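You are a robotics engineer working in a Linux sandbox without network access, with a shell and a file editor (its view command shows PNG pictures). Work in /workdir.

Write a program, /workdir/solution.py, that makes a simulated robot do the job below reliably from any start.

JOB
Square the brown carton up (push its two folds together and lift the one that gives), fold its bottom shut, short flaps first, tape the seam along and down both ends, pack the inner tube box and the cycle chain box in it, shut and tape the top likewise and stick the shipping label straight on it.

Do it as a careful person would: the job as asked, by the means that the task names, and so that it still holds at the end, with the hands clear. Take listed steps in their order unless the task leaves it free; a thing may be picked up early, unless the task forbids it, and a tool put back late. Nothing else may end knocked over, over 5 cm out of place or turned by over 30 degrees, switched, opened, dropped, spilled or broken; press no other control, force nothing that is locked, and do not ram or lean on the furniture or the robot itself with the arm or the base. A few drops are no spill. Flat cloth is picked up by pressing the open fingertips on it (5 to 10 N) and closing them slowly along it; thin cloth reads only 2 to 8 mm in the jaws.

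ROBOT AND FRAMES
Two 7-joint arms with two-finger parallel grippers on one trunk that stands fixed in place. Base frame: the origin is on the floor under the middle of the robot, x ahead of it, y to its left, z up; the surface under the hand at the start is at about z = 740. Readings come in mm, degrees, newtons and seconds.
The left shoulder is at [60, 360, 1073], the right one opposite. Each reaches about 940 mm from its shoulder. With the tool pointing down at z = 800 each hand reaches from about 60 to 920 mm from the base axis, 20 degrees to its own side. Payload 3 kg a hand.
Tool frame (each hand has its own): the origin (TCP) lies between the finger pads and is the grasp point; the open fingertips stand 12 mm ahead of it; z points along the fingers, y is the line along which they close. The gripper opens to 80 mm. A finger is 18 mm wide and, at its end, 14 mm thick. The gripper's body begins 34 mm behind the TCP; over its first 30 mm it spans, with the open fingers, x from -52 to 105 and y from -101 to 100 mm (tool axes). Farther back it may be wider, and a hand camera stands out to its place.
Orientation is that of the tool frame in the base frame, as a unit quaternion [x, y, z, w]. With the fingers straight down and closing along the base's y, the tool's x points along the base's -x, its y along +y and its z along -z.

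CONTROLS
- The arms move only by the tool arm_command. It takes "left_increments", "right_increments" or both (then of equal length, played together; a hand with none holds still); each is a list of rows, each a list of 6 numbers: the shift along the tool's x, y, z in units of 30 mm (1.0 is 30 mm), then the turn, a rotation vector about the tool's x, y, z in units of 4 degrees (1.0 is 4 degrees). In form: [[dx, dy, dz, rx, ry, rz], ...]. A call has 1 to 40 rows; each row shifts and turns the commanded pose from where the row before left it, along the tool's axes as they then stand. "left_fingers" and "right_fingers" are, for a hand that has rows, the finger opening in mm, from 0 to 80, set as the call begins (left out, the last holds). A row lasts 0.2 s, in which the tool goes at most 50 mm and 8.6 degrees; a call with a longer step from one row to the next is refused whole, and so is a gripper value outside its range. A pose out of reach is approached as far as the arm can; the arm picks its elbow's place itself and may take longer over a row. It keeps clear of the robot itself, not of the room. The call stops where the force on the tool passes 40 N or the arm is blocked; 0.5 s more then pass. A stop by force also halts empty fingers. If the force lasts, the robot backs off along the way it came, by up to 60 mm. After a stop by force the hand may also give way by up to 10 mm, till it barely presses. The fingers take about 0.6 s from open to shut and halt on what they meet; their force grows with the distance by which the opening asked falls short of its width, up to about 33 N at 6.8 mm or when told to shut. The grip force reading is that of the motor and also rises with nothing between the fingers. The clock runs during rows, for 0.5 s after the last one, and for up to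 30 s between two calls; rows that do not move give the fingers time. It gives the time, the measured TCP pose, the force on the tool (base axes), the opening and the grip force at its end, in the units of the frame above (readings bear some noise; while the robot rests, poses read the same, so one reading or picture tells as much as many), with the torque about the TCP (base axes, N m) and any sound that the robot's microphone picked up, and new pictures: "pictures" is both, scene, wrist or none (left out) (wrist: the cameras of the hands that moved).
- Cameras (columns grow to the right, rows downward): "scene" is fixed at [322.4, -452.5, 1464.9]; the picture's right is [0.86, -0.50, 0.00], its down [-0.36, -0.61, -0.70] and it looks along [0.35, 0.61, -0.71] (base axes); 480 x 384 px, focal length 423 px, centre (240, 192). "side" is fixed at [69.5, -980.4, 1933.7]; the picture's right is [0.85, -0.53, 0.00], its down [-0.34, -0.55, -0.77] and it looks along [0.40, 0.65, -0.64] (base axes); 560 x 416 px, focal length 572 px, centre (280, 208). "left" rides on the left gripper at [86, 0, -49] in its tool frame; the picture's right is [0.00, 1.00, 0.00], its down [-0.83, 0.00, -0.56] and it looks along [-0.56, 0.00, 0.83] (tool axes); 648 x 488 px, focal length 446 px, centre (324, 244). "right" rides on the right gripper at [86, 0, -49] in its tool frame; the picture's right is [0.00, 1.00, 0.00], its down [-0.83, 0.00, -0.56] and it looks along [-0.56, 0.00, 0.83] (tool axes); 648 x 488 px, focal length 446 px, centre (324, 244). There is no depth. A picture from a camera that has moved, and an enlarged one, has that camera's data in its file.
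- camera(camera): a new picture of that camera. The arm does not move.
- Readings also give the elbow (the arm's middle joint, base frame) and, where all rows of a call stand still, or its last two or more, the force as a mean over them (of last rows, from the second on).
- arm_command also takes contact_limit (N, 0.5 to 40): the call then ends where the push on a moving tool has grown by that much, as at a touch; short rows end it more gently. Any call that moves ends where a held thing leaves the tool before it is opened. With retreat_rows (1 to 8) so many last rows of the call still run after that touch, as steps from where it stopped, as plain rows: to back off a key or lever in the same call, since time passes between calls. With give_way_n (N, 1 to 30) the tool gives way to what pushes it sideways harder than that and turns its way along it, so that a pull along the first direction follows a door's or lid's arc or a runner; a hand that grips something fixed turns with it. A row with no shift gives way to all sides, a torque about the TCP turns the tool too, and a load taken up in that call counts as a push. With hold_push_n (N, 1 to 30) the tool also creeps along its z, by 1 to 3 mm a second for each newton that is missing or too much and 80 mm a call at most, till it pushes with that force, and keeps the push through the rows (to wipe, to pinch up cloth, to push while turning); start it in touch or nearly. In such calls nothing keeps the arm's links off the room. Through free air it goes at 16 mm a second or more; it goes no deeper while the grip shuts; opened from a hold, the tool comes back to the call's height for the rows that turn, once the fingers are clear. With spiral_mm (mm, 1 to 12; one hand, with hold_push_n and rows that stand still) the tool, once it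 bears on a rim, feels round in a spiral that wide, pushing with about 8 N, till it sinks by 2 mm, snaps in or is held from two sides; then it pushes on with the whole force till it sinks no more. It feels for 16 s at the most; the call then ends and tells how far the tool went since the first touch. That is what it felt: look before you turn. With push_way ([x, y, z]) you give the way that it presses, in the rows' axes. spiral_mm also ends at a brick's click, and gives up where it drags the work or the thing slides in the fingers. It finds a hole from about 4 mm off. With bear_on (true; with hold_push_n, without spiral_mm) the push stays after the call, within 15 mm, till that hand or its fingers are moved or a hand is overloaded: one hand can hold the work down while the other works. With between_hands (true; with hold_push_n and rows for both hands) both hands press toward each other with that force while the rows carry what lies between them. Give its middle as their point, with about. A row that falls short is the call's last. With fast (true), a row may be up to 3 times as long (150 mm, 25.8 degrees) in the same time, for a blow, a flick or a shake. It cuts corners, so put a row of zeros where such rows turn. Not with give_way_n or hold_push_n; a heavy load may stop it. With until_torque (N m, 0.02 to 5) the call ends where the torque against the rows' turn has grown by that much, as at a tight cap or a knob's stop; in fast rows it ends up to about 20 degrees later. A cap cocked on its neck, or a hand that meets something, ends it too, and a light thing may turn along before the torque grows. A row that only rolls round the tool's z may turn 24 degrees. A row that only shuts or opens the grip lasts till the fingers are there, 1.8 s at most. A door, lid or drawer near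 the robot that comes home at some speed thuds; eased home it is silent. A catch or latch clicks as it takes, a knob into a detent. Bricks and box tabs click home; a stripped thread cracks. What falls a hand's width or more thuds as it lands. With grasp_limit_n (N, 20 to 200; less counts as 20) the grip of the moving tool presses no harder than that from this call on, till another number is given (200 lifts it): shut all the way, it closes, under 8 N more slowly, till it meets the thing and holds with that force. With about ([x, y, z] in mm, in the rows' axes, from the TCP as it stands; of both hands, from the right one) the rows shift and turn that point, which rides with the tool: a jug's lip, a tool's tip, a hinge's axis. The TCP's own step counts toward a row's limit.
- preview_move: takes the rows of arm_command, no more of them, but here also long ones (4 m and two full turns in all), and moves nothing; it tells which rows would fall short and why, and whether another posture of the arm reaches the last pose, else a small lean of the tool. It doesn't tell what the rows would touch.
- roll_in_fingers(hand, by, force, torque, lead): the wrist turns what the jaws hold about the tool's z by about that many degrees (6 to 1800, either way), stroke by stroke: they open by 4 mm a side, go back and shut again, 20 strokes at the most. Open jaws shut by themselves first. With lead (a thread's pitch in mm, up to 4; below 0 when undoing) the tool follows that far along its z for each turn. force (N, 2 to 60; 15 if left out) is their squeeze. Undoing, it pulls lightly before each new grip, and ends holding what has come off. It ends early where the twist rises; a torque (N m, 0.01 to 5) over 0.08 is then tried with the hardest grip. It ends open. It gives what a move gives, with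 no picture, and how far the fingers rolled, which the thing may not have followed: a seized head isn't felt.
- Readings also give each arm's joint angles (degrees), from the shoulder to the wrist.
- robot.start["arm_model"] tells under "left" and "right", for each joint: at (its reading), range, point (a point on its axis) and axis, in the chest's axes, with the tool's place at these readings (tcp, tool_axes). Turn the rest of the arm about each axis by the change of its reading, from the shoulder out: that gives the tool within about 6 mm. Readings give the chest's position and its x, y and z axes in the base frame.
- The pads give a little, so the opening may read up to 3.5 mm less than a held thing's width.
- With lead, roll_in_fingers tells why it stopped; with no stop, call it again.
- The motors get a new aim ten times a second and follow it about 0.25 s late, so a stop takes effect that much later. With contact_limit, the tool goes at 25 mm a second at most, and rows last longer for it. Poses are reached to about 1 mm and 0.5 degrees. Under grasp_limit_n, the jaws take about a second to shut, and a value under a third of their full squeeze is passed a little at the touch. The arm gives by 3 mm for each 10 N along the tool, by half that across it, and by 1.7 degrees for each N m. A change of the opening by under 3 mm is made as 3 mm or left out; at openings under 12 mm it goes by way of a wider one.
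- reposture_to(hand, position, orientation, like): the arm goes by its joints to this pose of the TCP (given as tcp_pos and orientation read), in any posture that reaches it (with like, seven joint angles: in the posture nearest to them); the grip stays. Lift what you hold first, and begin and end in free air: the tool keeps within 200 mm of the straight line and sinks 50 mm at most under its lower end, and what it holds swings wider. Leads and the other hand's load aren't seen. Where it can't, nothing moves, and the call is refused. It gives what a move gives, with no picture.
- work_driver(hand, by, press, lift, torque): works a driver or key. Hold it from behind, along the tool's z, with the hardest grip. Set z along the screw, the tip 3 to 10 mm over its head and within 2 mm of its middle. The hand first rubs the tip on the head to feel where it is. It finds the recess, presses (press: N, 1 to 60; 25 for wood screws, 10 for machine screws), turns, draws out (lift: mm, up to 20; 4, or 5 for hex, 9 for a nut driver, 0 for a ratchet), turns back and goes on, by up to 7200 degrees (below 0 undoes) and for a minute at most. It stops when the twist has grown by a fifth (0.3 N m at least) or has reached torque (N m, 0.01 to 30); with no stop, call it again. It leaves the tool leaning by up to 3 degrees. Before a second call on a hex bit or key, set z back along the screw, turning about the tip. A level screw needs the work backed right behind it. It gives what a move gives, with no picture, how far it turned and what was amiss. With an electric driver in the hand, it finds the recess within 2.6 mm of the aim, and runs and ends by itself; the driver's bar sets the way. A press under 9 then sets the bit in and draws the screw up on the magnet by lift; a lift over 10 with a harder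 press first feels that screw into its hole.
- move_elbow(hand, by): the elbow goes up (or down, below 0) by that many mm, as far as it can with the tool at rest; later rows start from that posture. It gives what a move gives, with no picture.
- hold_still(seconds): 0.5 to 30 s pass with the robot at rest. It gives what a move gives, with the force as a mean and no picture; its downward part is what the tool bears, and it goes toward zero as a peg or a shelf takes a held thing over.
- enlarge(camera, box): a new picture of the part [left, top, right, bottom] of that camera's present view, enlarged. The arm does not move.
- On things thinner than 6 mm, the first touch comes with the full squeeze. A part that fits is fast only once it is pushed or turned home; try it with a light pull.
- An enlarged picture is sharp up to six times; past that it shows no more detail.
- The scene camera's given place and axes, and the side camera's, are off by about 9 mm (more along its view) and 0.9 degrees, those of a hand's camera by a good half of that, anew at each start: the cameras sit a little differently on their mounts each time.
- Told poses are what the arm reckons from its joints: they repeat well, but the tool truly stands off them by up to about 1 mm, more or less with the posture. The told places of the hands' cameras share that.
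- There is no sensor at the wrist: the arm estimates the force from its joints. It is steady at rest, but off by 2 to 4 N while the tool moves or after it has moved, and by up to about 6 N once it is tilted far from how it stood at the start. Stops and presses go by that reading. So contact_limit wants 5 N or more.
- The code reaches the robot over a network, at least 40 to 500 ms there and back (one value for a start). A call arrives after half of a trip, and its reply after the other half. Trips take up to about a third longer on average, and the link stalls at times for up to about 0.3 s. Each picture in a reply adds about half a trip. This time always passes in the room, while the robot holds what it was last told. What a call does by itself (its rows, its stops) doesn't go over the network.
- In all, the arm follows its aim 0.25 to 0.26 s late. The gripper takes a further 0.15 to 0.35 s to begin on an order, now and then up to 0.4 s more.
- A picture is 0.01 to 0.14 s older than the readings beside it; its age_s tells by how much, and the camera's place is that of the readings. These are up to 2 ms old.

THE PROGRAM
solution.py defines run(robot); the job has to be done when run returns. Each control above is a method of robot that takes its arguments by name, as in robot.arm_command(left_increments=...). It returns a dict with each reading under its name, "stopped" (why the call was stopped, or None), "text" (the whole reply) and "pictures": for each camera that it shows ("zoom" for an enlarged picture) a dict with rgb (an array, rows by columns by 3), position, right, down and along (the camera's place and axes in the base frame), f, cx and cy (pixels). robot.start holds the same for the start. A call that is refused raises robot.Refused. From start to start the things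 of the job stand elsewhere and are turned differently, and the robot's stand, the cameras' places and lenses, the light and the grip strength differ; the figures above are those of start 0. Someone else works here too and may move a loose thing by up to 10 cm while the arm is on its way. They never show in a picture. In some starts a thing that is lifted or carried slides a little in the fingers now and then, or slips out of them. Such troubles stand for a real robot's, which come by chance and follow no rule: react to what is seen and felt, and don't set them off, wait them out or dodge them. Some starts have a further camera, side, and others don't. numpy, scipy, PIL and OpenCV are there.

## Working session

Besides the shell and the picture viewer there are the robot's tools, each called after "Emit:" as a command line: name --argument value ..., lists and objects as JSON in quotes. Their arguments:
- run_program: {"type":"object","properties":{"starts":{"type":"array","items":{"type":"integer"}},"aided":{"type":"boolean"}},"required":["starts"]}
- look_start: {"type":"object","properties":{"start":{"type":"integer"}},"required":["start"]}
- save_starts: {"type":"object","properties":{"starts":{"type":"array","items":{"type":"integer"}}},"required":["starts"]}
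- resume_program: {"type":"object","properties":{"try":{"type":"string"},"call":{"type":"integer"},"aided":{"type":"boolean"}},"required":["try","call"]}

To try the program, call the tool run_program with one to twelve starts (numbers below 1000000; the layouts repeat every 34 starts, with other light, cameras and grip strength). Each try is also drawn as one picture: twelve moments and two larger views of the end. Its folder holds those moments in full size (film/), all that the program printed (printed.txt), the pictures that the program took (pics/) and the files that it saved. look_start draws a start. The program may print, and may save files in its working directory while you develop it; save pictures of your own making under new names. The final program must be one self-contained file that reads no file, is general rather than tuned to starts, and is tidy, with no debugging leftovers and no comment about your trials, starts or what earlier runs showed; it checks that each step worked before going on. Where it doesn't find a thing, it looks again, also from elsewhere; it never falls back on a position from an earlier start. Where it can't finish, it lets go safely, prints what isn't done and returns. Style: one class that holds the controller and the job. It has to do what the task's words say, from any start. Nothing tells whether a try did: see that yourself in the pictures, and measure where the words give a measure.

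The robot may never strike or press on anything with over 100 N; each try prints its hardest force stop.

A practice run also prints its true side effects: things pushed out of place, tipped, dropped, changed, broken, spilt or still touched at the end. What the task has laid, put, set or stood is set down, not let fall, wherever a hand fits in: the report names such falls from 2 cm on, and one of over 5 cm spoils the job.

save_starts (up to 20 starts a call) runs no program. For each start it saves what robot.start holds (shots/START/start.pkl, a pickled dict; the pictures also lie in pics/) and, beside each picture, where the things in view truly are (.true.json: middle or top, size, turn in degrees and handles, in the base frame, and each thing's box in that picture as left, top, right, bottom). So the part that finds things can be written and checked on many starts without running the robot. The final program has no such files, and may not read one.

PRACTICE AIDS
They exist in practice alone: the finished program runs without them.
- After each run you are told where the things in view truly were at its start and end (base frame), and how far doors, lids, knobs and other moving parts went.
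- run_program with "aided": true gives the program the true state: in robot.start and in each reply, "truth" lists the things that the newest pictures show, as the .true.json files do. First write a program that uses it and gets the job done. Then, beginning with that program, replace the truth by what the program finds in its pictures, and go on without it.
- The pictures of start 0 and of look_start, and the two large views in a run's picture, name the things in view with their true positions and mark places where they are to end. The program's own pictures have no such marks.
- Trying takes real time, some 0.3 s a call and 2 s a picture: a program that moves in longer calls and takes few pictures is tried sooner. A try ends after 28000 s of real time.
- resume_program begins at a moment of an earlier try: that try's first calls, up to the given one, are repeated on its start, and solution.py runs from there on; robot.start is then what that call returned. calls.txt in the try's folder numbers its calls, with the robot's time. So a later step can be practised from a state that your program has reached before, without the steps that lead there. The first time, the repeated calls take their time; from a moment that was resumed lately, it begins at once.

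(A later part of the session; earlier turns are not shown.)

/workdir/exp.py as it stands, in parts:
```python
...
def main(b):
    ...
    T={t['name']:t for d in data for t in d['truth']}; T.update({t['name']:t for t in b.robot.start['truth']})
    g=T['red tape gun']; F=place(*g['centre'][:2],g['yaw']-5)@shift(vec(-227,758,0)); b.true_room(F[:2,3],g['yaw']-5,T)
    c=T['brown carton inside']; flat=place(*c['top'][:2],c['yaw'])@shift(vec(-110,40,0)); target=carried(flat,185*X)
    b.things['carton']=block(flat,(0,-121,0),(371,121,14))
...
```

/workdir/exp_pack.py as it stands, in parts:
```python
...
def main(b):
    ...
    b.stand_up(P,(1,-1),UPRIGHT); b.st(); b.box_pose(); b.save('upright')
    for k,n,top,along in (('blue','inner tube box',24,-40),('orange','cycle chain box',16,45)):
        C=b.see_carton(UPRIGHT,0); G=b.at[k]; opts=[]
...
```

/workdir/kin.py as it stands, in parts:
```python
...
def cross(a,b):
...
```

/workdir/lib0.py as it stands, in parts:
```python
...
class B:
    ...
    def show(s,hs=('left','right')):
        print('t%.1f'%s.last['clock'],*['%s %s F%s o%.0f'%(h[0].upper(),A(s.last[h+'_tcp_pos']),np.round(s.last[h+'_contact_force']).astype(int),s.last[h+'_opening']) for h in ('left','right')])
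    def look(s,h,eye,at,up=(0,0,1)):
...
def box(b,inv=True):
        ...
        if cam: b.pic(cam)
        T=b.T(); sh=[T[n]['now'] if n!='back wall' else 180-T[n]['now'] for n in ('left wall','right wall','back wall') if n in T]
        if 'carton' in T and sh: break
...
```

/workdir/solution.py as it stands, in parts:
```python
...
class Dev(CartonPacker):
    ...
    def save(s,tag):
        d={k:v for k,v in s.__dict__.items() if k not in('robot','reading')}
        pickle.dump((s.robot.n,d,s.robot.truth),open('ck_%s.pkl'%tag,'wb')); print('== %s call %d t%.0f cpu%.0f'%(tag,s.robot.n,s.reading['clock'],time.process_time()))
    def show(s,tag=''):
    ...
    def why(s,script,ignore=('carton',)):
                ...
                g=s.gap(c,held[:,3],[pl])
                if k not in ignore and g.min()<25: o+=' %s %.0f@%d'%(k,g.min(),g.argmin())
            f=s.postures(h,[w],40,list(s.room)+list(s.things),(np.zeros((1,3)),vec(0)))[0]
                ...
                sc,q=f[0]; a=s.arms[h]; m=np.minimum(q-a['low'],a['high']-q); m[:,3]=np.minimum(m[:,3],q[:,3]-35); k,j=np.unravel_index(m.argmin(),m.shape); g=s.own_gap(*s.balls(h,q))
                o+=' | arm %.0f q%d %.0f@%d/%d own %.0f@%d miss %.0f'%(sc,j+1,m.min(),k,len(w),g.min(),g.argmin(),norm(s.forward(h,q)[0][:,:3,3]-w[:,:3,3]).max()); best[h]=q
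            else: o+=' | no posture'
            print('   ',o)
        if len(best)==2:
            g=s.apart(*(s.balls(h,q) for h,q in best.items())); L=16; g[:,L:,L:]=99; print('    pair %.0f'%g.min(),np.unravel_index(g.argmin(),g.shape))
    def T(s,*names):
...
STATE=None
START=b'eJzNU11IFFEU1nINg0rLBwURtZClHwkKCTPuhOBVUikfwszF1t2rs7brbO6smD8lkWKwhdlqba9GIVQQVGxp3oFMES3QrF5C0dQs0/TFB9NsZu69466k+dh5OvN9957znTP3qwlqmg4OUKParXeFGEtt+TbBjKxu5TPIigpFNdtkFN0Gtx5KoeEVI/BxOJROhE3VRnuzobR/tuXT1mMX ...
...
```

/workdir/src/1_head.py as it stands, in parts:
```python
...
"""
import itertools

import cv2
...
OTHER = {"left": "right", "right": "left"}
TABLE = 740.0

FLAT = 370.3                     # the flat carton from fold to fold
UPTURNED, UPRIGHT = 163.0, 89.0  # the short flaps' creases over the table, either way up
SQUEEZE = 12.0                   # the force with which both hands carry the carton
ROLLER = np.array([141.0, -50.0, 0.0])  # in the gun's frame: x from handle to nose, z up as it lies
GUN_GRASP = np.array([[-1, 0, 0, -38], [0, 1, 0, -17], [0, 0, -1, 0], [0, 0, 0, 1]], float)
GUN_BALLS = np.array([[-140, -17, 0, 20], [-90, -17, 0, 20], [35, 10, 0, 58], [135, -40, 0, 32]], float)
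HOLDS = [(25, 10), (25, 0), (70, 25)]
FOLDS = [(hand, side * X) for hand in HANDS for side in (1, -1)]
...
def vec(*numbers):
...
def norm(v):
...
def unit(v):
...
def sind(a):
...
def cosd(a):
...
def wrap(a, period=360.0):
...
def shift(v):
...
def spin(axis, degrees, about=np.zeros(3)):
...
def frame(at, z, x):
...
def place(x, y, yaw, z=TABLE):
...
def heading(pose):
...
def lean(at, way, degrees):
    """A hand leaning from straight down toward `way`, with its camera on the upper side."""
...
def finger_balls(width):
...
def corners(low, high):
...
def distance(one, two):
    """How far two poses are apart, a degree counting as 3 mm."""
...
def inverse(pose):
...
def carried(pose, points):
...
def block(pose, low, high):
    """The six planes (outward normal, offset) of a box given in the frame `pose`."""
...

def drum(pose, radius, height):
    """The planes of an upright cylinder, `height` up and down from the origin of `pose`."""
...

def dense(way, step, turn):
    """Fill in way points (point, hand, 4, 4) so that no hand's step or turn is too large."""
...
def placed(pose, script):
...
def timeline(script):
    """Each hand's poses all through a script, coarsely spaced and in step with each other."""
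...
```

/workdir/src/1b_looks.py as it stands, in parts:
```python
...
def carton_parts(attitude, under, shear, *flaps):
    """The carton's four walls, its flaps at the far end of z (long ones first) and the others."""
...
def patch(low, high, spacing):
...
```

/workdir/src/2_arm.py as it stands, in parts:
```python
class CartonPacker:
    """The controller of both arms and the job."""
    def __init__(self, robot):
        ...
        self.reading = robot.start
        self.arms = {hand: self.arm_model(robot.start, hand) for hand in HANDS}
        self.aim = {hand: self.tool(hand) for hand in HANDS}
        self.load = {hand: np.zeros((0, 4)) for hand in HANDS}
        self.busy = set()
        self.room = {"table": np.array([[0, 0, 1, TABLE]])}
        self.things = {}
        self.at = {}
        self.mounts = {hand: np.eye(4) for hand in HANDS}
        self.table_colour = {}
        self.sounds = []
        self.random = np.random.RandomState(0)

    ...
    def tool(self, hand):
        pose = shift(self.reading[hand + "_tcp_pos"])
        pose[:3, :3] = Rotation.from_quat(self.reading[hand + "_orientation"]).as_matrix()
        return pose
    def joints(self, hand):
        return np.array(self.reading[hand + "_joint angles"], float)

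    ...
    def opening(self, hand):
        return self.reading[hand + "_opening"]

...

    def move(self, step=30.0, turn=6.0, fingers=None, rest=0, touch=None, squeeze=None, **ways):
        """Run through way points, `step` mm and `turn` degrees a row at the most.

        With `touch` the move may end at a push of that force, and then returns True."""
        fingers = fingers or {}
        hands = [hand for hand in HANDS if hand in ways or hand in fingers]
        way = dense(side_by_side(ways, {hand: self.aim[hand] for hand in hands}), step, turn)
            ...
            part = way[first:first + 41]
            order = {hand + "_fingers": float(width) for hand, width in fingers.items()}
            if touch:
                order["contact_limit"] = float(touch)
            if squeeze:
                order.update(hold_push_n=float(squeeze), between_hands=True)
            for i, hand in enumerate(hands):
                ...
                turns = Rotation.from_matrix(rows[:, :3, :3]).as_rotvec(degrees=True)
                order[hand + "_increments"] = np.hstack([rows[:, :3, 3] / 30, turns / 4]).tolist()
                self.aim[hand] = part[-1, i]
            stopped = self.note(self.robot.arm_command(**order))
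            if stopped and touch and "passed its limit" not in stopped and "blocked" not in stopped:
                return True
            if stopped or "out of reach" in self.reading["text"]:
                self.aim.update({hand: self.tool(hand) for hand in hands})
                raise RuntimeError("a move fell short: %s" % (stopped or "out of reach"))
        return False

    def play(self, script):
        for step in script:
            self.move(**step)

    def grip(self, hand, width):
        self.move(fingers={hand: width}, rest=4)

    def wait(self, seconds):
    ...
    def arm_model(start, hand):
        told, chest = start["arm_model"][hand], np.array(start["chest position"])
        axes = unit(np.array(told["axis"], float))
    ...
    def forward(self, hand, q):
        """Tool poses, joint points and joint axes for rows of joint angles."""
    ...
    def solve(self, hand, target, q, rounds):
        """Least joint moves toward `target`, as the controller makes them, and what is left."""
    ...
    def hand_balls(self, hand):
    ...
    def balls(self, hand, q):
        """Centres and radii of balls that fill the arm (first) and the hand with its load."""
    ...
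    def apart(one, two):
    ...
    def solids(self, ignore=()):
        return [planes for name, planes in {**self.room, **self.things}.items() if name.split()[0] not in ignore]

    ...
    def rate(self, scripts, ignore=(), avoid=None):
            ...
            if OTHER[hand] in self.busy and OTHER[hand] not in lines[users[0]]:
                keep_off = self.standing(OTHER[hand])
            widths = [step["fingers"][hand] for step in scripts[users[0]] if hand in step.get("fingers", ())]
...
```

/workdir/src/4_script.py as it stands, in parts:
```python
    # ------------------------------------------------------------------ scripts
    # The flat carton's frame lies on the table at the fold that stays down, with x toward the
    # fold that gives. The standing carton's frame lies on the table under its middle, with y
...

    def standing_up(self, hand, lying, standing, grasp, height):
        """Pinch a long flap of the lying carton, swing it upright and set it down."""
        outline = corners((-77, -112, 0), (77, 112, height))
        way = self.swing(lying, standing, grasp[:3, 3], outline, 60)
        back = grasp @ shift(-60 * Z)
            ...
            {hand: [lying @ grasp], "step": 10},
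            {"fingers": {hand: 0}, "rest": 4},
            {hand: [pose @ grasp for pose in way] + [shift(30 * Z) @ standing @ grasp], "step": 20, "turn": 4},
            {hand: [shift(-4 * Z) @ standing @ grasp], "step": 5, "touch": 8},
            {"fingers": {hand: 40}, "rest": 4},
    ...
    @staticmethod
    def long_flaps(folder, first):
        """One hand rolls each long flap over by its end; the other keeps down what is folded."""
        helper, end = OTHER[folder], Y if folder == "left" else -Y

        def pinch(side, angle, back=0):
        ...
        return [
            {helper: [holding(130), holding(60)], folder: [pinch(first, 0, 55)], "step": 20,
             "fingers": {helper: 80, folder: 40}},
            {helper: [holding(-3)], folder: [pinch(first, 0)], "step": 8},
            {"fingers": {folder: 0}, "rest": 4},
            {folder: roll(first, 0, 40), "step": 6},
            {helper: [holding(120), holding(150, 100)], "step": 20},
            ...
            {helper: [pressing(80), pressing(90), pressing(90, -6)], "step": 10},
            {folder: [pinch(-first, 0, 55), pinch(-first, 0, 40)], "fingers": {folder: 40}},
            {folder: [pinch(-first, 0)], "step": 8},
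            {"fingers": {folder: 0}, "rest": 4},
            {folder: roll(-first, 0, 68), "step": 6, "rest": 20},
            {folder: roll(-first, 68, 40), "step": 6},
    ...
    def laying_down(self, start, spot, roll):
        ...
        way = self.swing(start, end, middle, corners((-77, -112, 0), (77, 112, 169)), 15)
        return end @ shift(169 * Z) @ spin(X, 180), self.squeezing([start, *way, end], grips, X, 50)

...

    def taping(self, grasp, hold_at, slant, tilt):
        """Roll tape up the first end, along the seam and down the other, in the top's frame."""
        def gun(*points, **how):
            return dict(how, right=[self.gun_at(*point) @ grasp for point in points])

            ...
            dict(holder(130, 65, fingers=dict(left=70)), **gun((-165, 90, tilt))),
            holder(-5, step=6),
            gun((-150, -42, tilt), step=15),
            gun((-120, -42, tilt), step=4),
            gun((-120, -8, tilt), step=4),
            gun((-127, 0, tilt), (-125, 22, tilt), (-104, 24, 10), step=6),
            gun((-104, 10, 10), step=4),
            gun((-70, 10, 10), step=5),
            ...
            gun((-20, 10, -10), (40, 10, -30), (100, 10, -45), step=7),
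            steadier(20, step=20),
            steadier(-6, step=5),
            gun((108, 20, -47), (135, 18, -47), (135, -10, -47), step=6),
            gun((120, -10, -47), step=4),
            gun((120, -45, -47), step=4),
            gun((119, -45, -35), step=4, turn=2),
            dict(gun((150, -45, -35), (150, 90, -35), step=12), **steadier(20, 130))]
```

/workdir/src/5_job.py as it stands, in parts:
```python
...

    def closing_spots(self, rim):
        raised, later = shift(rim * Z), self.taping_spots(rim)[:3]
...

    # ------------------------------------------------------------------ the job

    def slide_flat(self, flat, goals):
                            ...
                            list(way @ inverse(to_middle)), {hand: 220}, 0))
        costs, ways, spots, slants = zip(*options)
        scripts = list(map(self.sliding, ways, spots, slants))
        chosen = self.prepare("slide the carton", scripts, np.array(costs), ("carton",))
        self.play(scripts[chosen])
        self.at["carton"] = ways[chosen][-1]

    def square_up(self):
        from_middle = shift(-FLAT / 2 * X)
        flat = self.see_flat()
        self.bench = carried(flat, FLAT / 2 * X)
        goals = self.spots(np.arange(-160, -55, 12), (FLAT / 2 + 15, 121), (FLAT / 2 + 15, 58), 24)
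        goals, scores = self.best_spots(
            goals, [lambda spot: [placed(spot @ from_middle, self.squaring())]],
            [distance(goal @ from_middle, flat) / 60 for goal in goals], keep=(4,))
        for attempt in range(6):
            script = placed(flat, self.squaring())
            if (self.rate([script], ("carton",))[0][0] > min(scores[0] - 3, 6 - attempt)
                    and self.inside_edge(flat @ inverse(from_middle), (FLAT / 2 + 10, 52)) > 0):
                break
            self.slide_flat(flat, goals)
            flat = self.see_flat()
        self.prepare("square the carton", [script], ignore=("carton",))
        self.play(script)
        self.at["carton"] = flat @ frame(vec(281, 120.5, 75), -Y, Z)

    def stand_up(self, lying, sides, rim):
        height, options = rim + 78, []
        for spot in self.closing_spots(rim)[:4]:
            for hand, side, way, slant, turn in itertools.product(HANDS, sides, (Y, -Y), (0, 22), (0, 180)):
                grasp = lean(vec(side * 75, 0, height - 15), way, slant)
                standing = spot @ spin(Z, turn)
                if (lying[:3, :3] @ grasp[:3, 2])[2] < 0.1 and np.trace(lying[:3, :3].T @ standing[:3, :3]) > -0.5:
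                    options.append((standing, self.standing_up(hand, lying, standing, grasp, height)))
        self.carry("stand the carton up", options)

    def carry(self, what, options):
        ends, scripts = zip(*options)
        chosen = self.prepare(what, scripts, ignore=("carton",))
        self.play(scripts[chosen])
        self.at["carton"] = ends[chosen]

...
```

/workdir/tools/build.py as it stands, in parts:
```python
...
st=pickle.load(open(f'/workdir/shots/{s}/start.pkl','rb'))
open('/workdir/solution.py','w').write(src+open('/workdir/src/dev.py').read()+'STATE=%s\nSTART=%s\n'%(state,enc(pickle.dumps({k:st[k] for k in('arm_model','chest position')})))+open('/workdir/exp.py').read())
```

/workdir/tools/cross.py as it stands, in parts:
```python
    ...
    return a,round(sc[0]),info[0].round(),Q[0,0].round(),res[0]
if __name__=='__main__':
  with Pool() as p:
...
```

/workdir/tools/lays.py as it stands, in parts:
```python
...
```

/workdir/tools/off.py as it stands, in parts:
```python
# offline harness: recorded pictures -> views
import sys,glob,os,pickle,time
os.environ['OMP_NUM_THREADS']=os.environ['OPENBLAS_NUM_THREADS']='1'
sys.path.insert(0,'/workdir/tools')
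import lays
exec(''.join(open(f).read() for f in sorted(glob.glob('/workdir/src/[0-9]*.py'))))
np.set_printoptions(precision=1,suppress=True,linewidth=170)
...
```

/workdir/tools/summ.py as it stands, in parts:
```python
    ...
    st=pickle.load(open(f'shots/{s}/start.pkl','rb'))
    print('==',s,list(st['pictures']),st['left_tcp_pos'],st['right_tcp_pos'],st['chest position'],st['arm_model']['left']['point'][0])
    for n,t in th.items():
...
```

View /workdir/v/a.png

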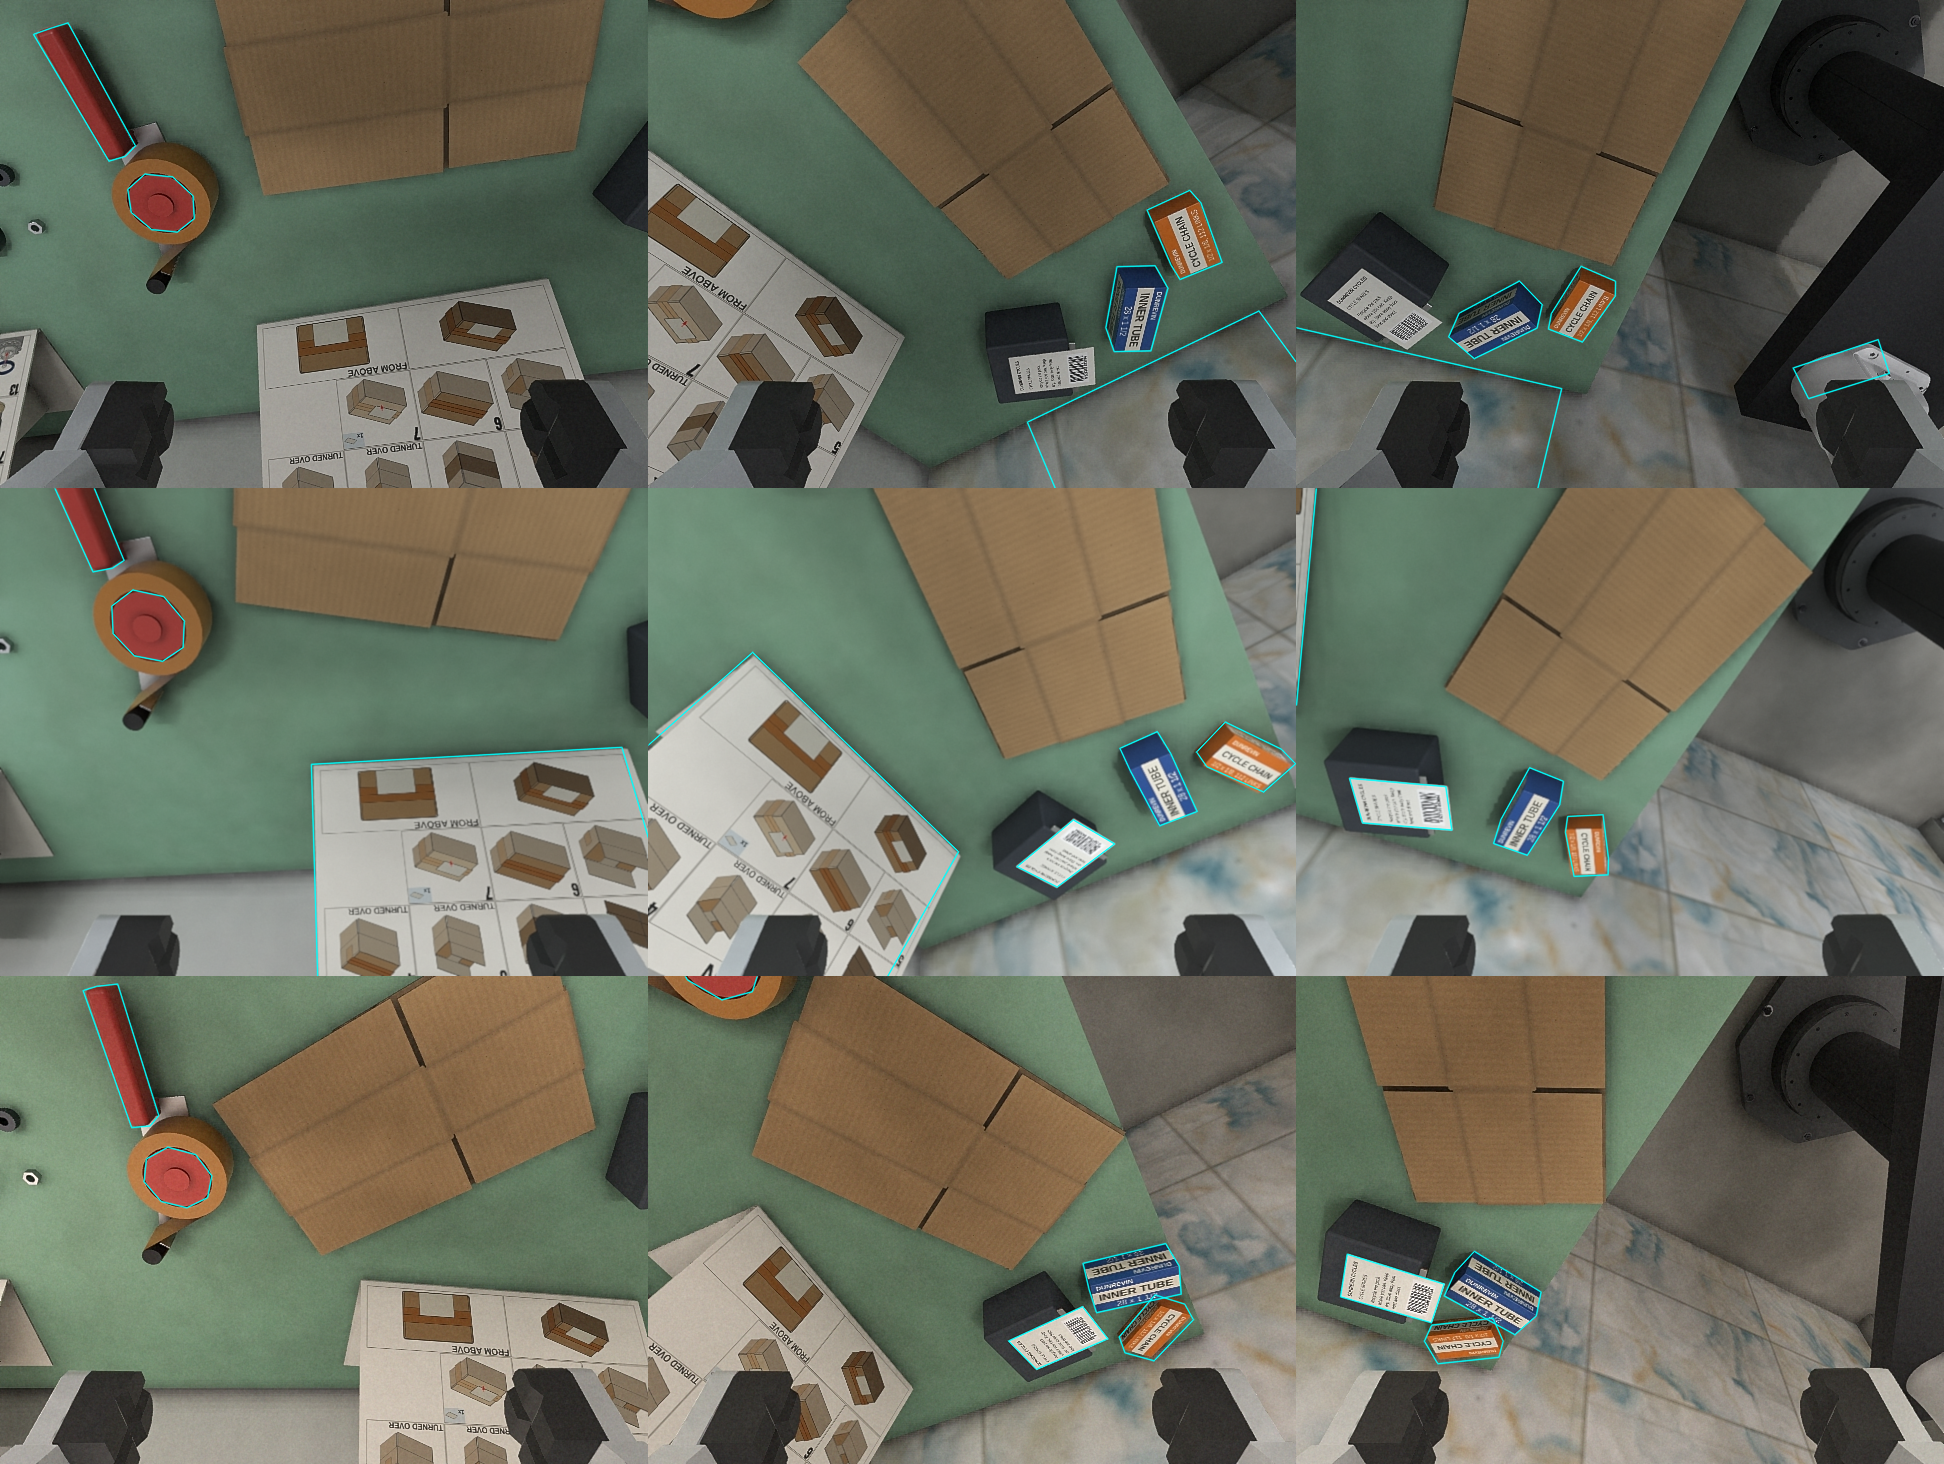

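```bash
cd /workdir && cat > /tmp/t4.py <<'EOF'
exec(open('/workdir/tools/off.py').read())
ims=[]
for r in ('065_start0','065_start12','065_start29'):
    b,V,D=load(r); T=lays.truth(int(r.split('start')[1])%34); S=[v for v in V if v['tag']=='survey']
    c=T['brown carton inside']; flat=place(*c['top'][:2],c['yaw'])@shift(vec(75,40,0))
    model=lambda: carton_parts(LYING,0,2,0,0,0,0)
    Q,_,q=b.fit(V,model,CARD,flat,calibrate=1); F=D['table']
    g=carried(F,patch((-100,-1100,0),(800,100,0),1.5)).reshape(601,-1,3)
    K=np.array([b.pixels(v['kinds'],b.project(v,g)) for v in S]); C=np.array([b.pixels(v['rgb'],b.project(v,g)) for v in S]).astype(float)
    w=(K!=7)[...,None]; im=((C*w).sum(0)/np.maximum(w.sum(0),1)*1.3).clip(0,255).astype(np.uint8)
    for x in (0,685): im[int((x+100)/1.5),::4]=255
    im[::4,int(1100/1.5)]=255
    ims.append(np.ascontiguousarray(im[::-1,::-1]))
sheet(ims,2,800)
EOF
python3 /tmp/t4.py
```

```text
(no output)
```

View /workdir/v/a.png

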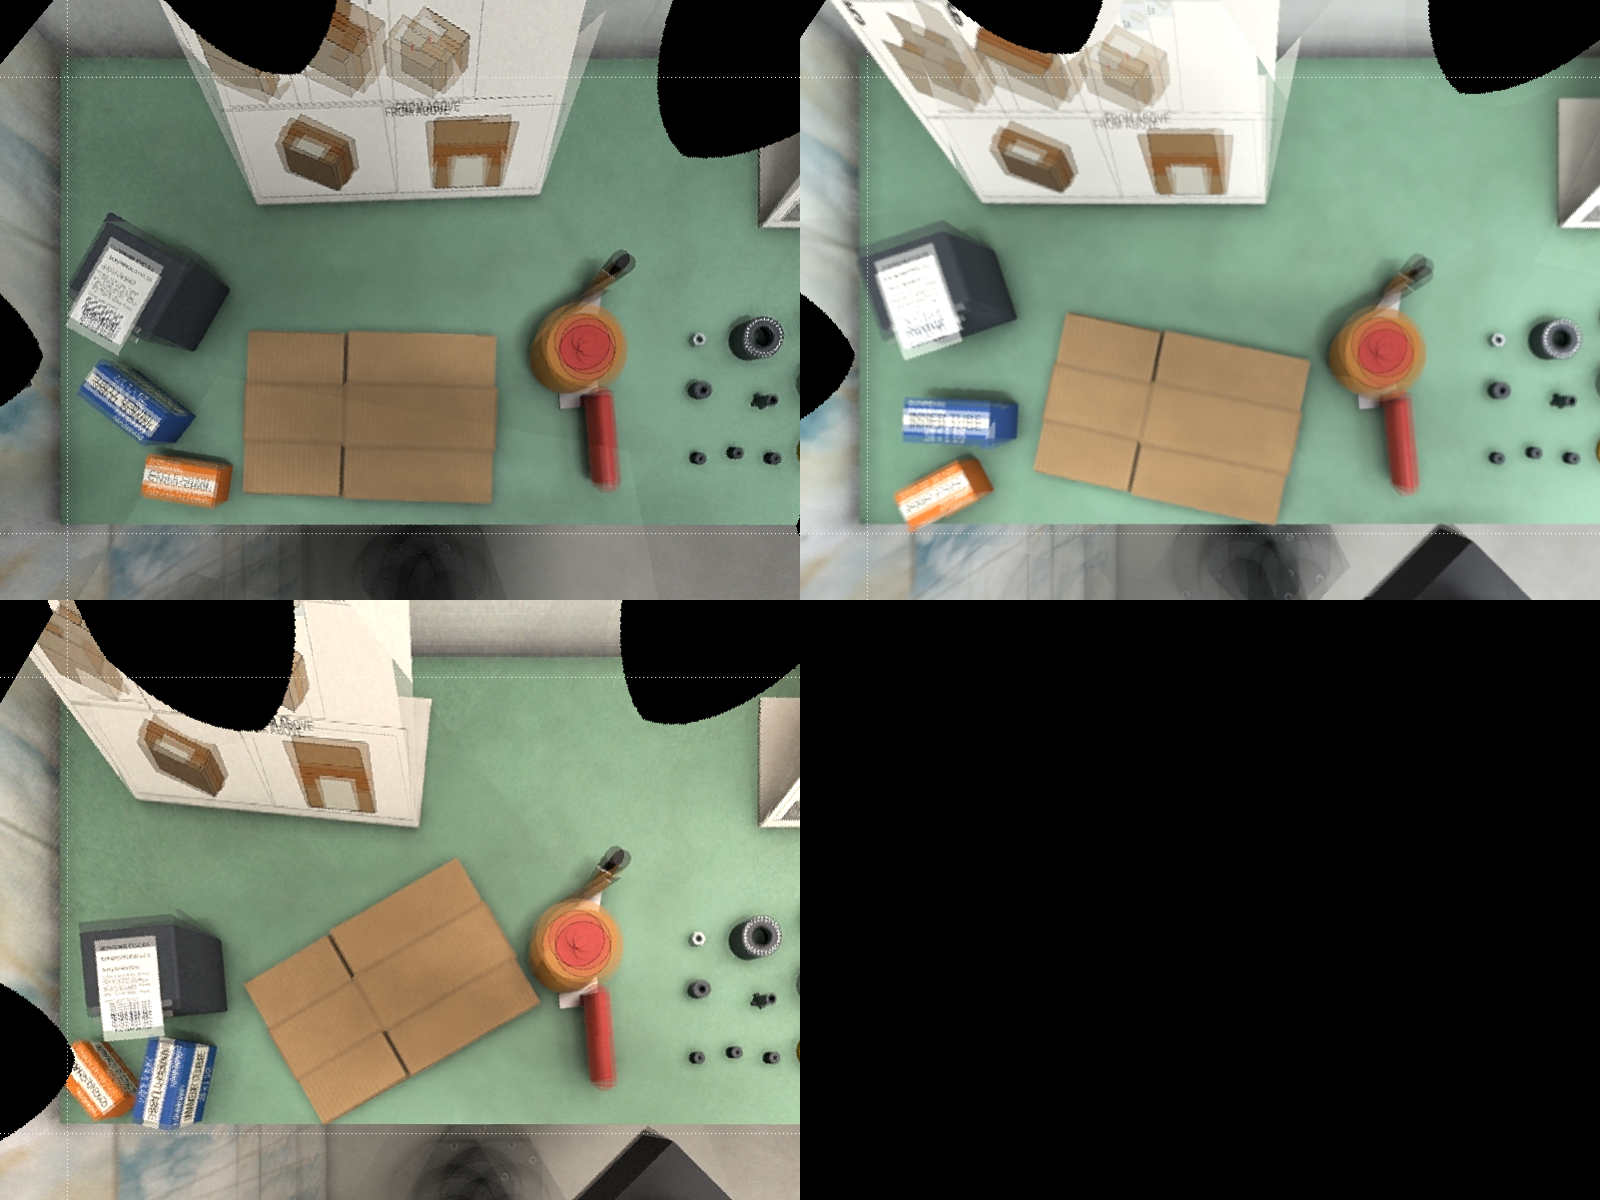

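```bash
cd /workdir && sed -n '/^KIND=/,$p' runs/063*/solution.py | cut -c1-400; cat runs/063*/printed.txt | cut -c1-200 | tail -22; cat runs/062*/printed.txt | cut -c1-170 | tail -30
```

```text
KIND=Aided
def main(b):
    b.verbose=2
    L=b.at['label']; p=L[:3,3]; u=X
    sc=[[{'right':[lean(vec(700,20,1000),X,a)]}] for a in (50,65)]
    b.prepare('look',sc); b.robot.camera(camera='right')
    opts=[]
    for f in (1,-1):
        g=lean(p-u*(57-7)+Z*3,u,56)@spin(Z,90*f)
        opts.append([{'left':[shift(-40*u+60*Z)@g,shift(-40*u)@g],'fingers':{'left':44},'step':15},{'left':[g],'step':8},{'fingers':{'left':0},'rest':5},{'left':[shift(-50*u+4*Z)@g],'step':6},{'left':[shift(-110*u+15*Z)@g],'step':6},{'left':[shift(-110*u+120*Z)@g],'step':15}])
    sc=opts[b.prepare('label',opts,ignore=('label','table'))]
    b.prepare('look',[[{'right':[lean(vec(x,230,z),Y,a)]}] for x in (600,640) for z in (960,) for a in (80,65)][:4]) if b.busy.add('left') is None else 0
    for i,st in enumerate(sc):
        b.play([st]); b.robot.camera(camera='right'); t=b.robot.truth['shipping label']; print('   ',t['centre'],t['yaw'],t['tilt'],t['size'],t['foot_top_z'],t['n'])
        if i in (1,5): b.robot.camera(camera='left')
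    b.save('peeled')
  look: option 0/2 score 19.1 cpu 0.0 #273
  label: option 0/2 score 2.0 cpu 0.0 #276
  look: option 1/4 score 11.7 cpu 0.1 #278
l[0 1 0] #279 L [593 434 818] F[2 1 1] o44 R [600 230 960] F[ 0 -1 -3] o50 ['rip', 'rip', 'snap']
    [683.0, 435.0, 815.0] -90.0 0 [76.0, 114.0, 0.0] [814.0, 816.0] 280
l[-1  1  0] #281 L [634 434 818] F[ 0 -2  1] o44 R [600 230 960] F[ 0 -1 -2] o50 ['rip', 'rip', 'snap']
    [683.0, 435.0, 815.0] -90.0 0 [76.0, 114.0, 0.0] [814.0, 816.0] 282
 #284 L [633 434 825] F[-1 -2 20] o5 R [599 230 960] F[ 0 -2 -4] o50 ['rip', 'rip', 'snap']
    [683.0, 435.0, 821.0] -90.0 0 [76.0, 114.0, 0.0] [815.0, 826.0] 285
l[ 0  0 -1] #286 L [583 435 823] F[1 0 2] o0 R [600 230 960] F[ 0 -2 -1] o50 ['rip', 'rip', 'snap']
    [636.0, 435.0, 815.0] -90.0 25 [76.0, 114.0, 0.0] [799.0, 830.0] 287
l[ 0  1 -1] #288 L [524 434 834] F[1 0 0] o0 R [600 230 960] F[ 1 -2  0] o50 ['rip', 'rip', 'snap']
    [567.0, 435.0, 793.0] -90.0 46 [76.0, 114.0, 0.0] [754.0, 832.0] 289
l[ 0  0 -1] #290 L [523 435 939] F[ 2  1 -1] o0 R [600 230 960] F[ 1  1 -1] o50 ['rip', 'rip', 'snap']
    [566.0, 435.0, 898.0] -90.0 47 [76.0, 114.0, 0.0] [858.0, 937.0] 291
== peeled call 292 t747 cpu1
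r[-1 -1 -1] #243 L [443 196 925] F[0 0 1] o44 R [ 573 -244  970] F[ 1 -2 -6] o22 
  tape the seam: option 1/9 score 11.8 cpu 0.6 #247
l[ 1 -1  0]r[1 0 0] #248 L [543 100 912] F[0 0 1] o70 R [ 799   90 1096] F[ 1  1 -6] o22 
l[-1  0 -6] #249 L [544 100 849] F[ 0  2 12] o69 R [ 799   90 1096] F[ 0  1 -6] o22 
r[ 1 -1  0] #250 L [544 100 849] F[ 0  2 11] o69 R [783  91 963] F[ 2  2 -7] o22 
r[-1  1 -1] #251 L [544 100 849] F[-1  2 12] o69 R [756  91 965] F[ 6  2 -8] o22 ['rip']
r[0 1 0] #252 L [544 100 849] F[ 0  1 11] o69 R [755  90 998] F[ 6  1 -7] o22 ['rip', 'rip', 'rip']
r[1 0 0] #253 L [544 100 848] F[ 0  2 11] o69 R [ 737   92 1029] F[ 1  0 -7] o22 ['rip', 'rip', 'rip']
r[ 1  0 -2] #254 L [544  99 848] F[-1 -1 11] o70 R [ 737   93 1018] F[0 2 0] o22 ['rip', 'rip', 'rip']
r[ 2  0 -2] #255 L [544  99 848] F[ 0  0 10] o70 R [ 702   94 1018] F[2 1 1] o22 ['rip', 'rip', 'rip']
l[ 0 -1 -1] #256 L [ 574  331 1037] F[1 0 1] o70 R [ 703   94 1017] F[1 1 1] o22 ['rip', 'rip', 'rip']
r[ 1  1 -3] #258 L [ 574  331 1037] F[2 1 1] o70 R [367 106 998] F[-2  0 -3] o22 ['rip', 'rip', 'rip']
l[ 0  0 -1] #259 L [567 160 867] F[-1  0  3] o70 R [366 106 997] F[-2  0 -4] o22 ['rip', 'rip', 'rip']
l[  0   0 -10] #260 L [567 160 850] F[-7  0 26] o70 R [366 106 997] F[-2  0 -4] o22 ['rip', 'rip', 'rip']
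r[ 3  1 -1] #261 L [567 160 850] F[-7  0 26] o70 R [325 107 973] F[ 3  2 -4] o22 ['rip', 'rip', 'rip']
r[ 4  0 -2] #262 L [567 160 850] F[-7  0 26] o70 R [339 107 973] F[-4  2 -6] o22 ['rip', 'rip', 'rip']
r[ 3  0 -2] #263 L [567 160 850] F[-7 -1 26] o70 R [340 108 938] F[-3  0 -7] o22 ['rip', 'rip', 'rip']
r[ 4  0 -3] #264 L [567 160 850] F[-7  0 26] o70 R [372 107 958] F[-5  2 -4] o22 ['rip', 'rip', 'snap']
l[ 0 -1 -1]r[ 0  1 -2] #265 L [572 271 976] F[4 0 3] o70 R [ 346  106 1093] F[-1  1 -5] o22 ['rip', 'rip', 'snap']
  put the tape gun back: option 0/1 score 18.8 cpu 0.0 #267
r[-1 -2  0] #268 L [572 271 976] F[2 0 3] o70 R [ 573 -243  788] F[ 1  0 -7] o22 ['rip', 'rip', 'snap']
r[-1 -2 -1] #269 L [572 271 976] F[2 0 3] o70 R [ 573 -243  770] F[ 2 -2 -4] o22 ['rip', 'rip', 'snap']
 #270 L [571 271 976] F[2 0 3] o70 R [ 573 -244  769] F[ 2 -3 -1] o50 ['rip', 'rip', 'snap']
r[ 0 -2  0] #271 L [572 271 976] F[1 1 2] o70 R [ 572 -243  889] F[ 2 -1 -1] o50 ['rip', 'rip', 'snap']
    C [566.0, 22.0, 787.0] 179.0 90 Ktf=90 Kw=88 ftf=90 ltf=90 rtf=90
['rip', 'rip', 'rip', 'rip', 'rip', 'rip', 'rip', 'rip', 'rip', 'rip', 'rip', 'rip', 'rip', 'rip', 'rip', 'snap']
== taped2 call 272 t716 cpu6
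  look: option 0/2 score 1.6 cpu 0.0 #274
  FAILED look [-99. -99.]
    left: carton -20@0 | arm 18 q4 61@0/2 own 165@0 miss 0
```

```bash
cd /workdir && cp -r src src_w6 && cat > src/1b_looks.py <<'EOF'

# What things look like, each in its own frame on the table: the convex parts of its outline
# (part, corner, 3), the colours inside it, points with the colour that they show (marks), and
# the boxes that the arms keep out of.

KINDS = ("table", "white", "card", "orange", "red", "blue", "dark", "hidden")
HIDDEN = KINDS.index("hidden")
# The first colours' log(red / green) and log(blue / green), less those of the table.
TINTS = np.array([[0, 0], [0.2, 0.17], [0.55, -0.3], [0.85, -0.7], [1.1, 0.05], [-0.3, 0.65]], np.float32)
CARD = ("card", "orange")
# How the carton may rest. Its own y runs along the seam and its z toward the flaps to fold next.
ATTITUDES = {"standing": np.eye(4), "on its head": spin(Y, 180),
             "on its side": frame(np.zeros(3), -Y, Z), "on its end": frame(np.zeros(3), Y, X)}
GOODS = {"inner tube box": ("blue", 115, 52, 48), "cycle chain box": ("orange", 100, 54, 32)}


def worth(colours, other):
    """What each kind of pixel counts for where one of `colours` is expected."""
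    return np.array([1 if kind in colours else {"table": -1, "hidden": 0}.get(kind, other) for kind in KINDS],
                    np.float32)


def carton_parts(attitude, under, shear, *flaps):
    """The carton's four walls, the flaps to fold next (the long ones first) and the other flaps."""
    across = vec(sind(shear), -cosd(shear), 0)
    walls, upper, lower = [], [], []
    for angle, middle, run, half, crease in zip(flaps, (75 * across, -75 * across, 110 * Y, -110 * Y),
                                                (Y, -Y, -across, across), (110, 110, 75, 75), (45.5, 45.5, 42, 42)):
        wall, hinge = frame(middle, Z, np.cross(run, Z)), vec(1.75, 0, crease)
        flap = corners((0, 4 - half, crease), (3.5, half - 4, crease + 75))
        walls.append(carried(wall, corners((0, -half, -crease), (3.5, half, crease))))
        upper.append(carried(wall @ spin(Y, -angle, hinge), flap))
        lower.append(carried(wall @ spin(X, 180) @ spin(Y, -under, hinge), flap))
    parts = carried(ATTITUDES[attitude], np.array(walls + upper + lower))
    return parts - Z * parts[..., 2].min()


def scatter(parts, spacing):
    """Points spread over convex parts, a little inside their edges."""
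    parts = parts + 0.08 * (parts.mean(1, keepdims=True) - parts)
    points = ((parts[:, :, None] + parts[:, None]) / 2).reshape(-1, 3)
    return points[np.unique(np.round(points / spacing), axis=0, return_index=True)[1]]


def patch(low, high, spacing):
    return np.array(list(itertools.product(*(np.linspace(a, b, int(round((b - a) / spacing)) + 1)
                                             for a, b in zip(low, high)))))


def disc(at, radius):
    return at + radius * np.column_stack([cosd(np.arange(0, 360, 45)), sind(np.arange(0, 360, 45)), np.zeros(8)])


def box_looks(colour, length, width, height):
    low, high = vec(-length / 2, -width / 2, 0), vec(length / 2, width / 2, height)
    top = patch(low + vec(4, 4, height), high - vec(4, 4, 0), 11)
    return dict(outline=corners(low, high)[None], colours=(colour, "white", "dark", "card"), boxes=[(low, high)],
                marks=[(top[np.abs(top[:, 1]) > width / 3], (colour,)), (top[np.abs(top[:, 1]) < 5], ("white",))])


LOOKS = {
    **{name: box_looks(*kind) for name, kind in GOODS.items()},
    "label": dict(
        outline=corners((-38, -57, 75), (38, 57, 75))[None], colours=("white",), boxes=[((-60, -33, 0), (60, 85, 76))],
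        marks=[(patch((-33, -52, 75), (33, 52, 75), 16), ("white",)),
               (np.vstack([patch((-50, -25, 72), (-50, 75, 72), 14), patch((50, -25, 72), (50, 75, 72), 14),
                           patch((-40, 72, 72), (40, 72, 72), 14)]), ("dark",))]),
    "tape gun": dict(
        outline=np.array([corners((-153, -27, 14), (-23, -7, 44)), disc(vec(35.5, 9.5, 56), 39)]), colours=("red",),
        boxes=[((-153, -28, 0), (-18, -6, 44)), ((60, -63, 0), (153, -15, 58)),
               ((-18, -21, 0), (89, 40, 58)), ((5, -44, 0), (66, 63, 58)), ((-7, -33, 0), (78, 52, 58))],
        marks=[(np.vstack([patch((-148, -17, 40), (-28, -17, 40), 10), disc(vec(35.5, 9.5, 56), 30)]), ("red",)),
               (disc(vec(35.5, 9.5, 54), 46), CARD)]),
    "leaflet": dict(
        outline=carried(spin(Y, 35), corners((0, -210, 0), (1, 210, 320)))[None], colours=("white", "card"), boxes=[],
        marks=[(carried(spin(Y, 35), patch((0, -200, 10), (0, 200, 250), 50)), ("white",)),
               (patch((-12, -200, 0), (-12, 200, 0), 20), ("table",))])}

EOF
python3 - <<'EOF'
import re
def sub(p,*pairs):
    p='/workdir/src/'+p; s=open(p).read()
    for a,b in zip(pairs[::2],pairs[1::2]):
        assert s.count(a)==1,(p,a,s.count(a)); s=s.replace(a,b)
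    open(p,'w').write(s)
s=open('/workdir/src/1_head.py').read()
a=s.index('def drum('); b=s.index('def dense(')
open('/workdir/src/1_head.py','w').write(s[:a]+s[b:])
sub('1_head.py',
'import itertools\n','import collections\nimport functools\nimport itertools\n',
'ROLLER = np.array([141.0, -50.0, 0.0])','ROLLER = np.array([141.0, -50.0, 29.0])',
'[0, 0, -1, 0], [0, 0, 0, 1]], float)','[0, 0, -1, 29], [0, 0, 0, 1]], float)',
'GUN_BALLS = np.array([[-140, -17, 0, 20], [-90, -17, 0, 20], [35, 10, 0, 58], [135, -40, 0, 32]], float)',
'GUN_BALLS = np.array([[102, 0, 0, 20], [52, 0, 0, 20], [-73, 27, 0, 58], [-173, -23, 0, 32]], float)  # in the tool\'s frame\nNO_BALLS = np.zeros((0, 4))')
sub('2_arm.py',
'''        self.load = {hand: np.zeros((0, 4)) for hand in HANDS}
        self.busy = set()
        self.room = {"table": np.array([[0, 0, 1, TABLE]])}
        self.things = {}
        self.at = {}
        self.mounts = {hand: np.eye(4) for hand in HANDS}
        self.table_colour = {}
        self.sounds = []
''','''        self.asked = dict.fromkeys(HANDS, 80.0)          # the openings last asked for
        self.load = dict.fromkeys(HANDS, NO_BALLS)
        self.busy = set()                                # hands that have to stay where they are
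        self.mounts = dict.fromkeys(HANDS, np.eye(4))    # how each camera sits off its told place
        self.table_colour = {}
        self.room = {"table": np.array([[0, 0, 1, TABLE]])}
        self.edge = None                                 # the table's front edge, as a plane
        self.bench = None                                # the middle of the place to work at
        self.at = {}                                     # the things' poses
        self.things = {}                                 # their convex solids
        self.doubted = np.eye(4)
        self.attitude, self.under, self.shear, self.flaps = "on its side", 0, 2.0, np.zeros(4)
        self.to_pack = list(GOODS)
        self.taped = self.labelled = self.pressed = False
        self.gun_place = None                            # where the gun is to go back to
        self.sounds = []
''',
'''rest=0, touch=None, squeeze=None, **ways):''','''rest=0, touch=None, squeeze=None, grip=None, **ways):''',
'''        With `touch` the move may end at a push of that force, and then returns True."""
        fingers = fingers or {}
''','''        With `touch` the move may end at a push of that force. With `squeeze` both hands press
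        toward each other. `grip` is the fingers' force from now on."""
        fingers = fingers or {}
        self.asked.update(fingers)
''',
'''            if squeeze:
''','''            if grip:
                order["grasp_limit_n"] = float(grip)
            if squeeze:
''',
'''            if stopped and touch and "passed its limit" not in stopped and "blocked" not in stopped:
                return True
''','''            if stopped and touch and "as was asked" in stopped:
                return
''',
'''        return False

    def play(self, script):
        for step in script:
            self.move(**step)

    def grip(self, hand, width):
        self.move(fingers={hand: width}, rest=4)
''','''
    def holds(self, hand):
        return self.asked[hand] == 0 and self.opening(hand) > 1.2

    def push(self, hand, force, way, before):
        """Nudge a hand along `way` till it pushes with `force` more than `before`; gives the shift."""
        start = self.aim[hand]
        for _ in range(5):
            missing = force - (before - self.force(hand)) @ way
            if abs(missing) < 1.5 + force / 10:
                break
            self.move(step=4, **{hand: [shift(way * np.clip(missing / 2.2, -4, 4)) @ self.aim[hand]]})
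        if (before - self.force(hand)) @ way < force / 3:
            raise RuntimeError("the %s hand feels nothing to push on" % hand)
        return self.aim[hand] @ inverse(start)

    def play(self, script):
        """Run a script. A step with "push" ends at that force, and the hand's later steps are
        shifted to suit. A step with "holds" has to leave something in that hand."""
        offsets = dict.fromkeys(HANDS, np.eye(4))
        try:
            for step in script:
                step = {key: [offsets[key] @ pose for pose in value] if key in HANDS else value
                        for key, value in step.items()}
                force, holder = step.pop("push", None), step.pop("holds", None)
                hand = "left" if "left" in step else "right"
                start, before = self.aim[hand], self.force(hand)
                self.move(**step)
                if force:
                    way = unit((self.aim[hand] - start)[:3, 3])
                    offsets[hand] = self.push(hand, force, way, before) @ offsets[hand]
                if holder and not self.holds(holder):
                    raise RuntimeError("the %s hand is empty" % holder)
        except RuntimeError:
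            self.back_off([hand for hand in HANDS if any(hand in step for step in script)])
            raise

    def back_off(self, hands):
        """After a mishap, set down what the hands hold (but for the gun) and draw them clear."""
        moves = []
        for hand in hands:
            if not self.holds(hand):
                self.load[hand] = NO_BALLS
            elif self.load[hand] is not GUN_BALLS:
                moves += [(hand, -200 * Z, {}), (hand, 0 * Z, {hand: min(self.opening(hand) + 14, 80)})]
        for hand in hands:
            back = 0 if self.load[hand] is GUN_BALLS else 45
            moves.append((hand, 15 * Z - back * self.tool(hand)[:3, 2], {hand: max(self.asked[hand], 12)} if back else {}))
        for hand, way, fingers in moves + [(hand, 90 * Z, {}) for hand in hands]:
            try:
                self.move(step=8, touch=None if way[2] >= 0 else 8, fingers=fingers, rest=3 * bool(fingers),
                          **{hand: [shift(way) @ self.tool(hand)]})
            except RuntimeError as trouble:
                print("While backing off, %s" % trouble)
''',
'''        return [planes for name, planes in {**self.room, **self.things}.items() if name.split()[0] not in ignore]''',
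'''        return ([planes for name, planes in self.room.items() if name not in ignore]
                + [planes for name, solids in self.things.items() if name not in ignore for planes in solids])''')
EOF
cat > src/3_eyes.py <<'EOF'

    # ------------------------------------------------------------------ pictures

    def snap(self, hand):
        """A new picture of a hand's camera, each pixel sorted by its kind of colour."""
        self.wait(0.5)
        picture = self.robot.camera(camera=hand)["pictures"][hand]
        rgb = cv2.GaussianBlur(picture["rgb"].astype(np.float32), (0, 0), 0.8) + 4
        tint = np.log(rgb[..., ::2] / rgb[..., 1:2])
        green = (tint < -0.09).all(-1) & (rgb[..., 1] > 40)
        if green.mean() > 0.15 or hand not in self.table_colour:
            self.table_colour[hand] = np.median(rgb[green], 0) if green.any() else vec(100, 122, 100)
        table = self.table_colour[hand].astype(np.float32)
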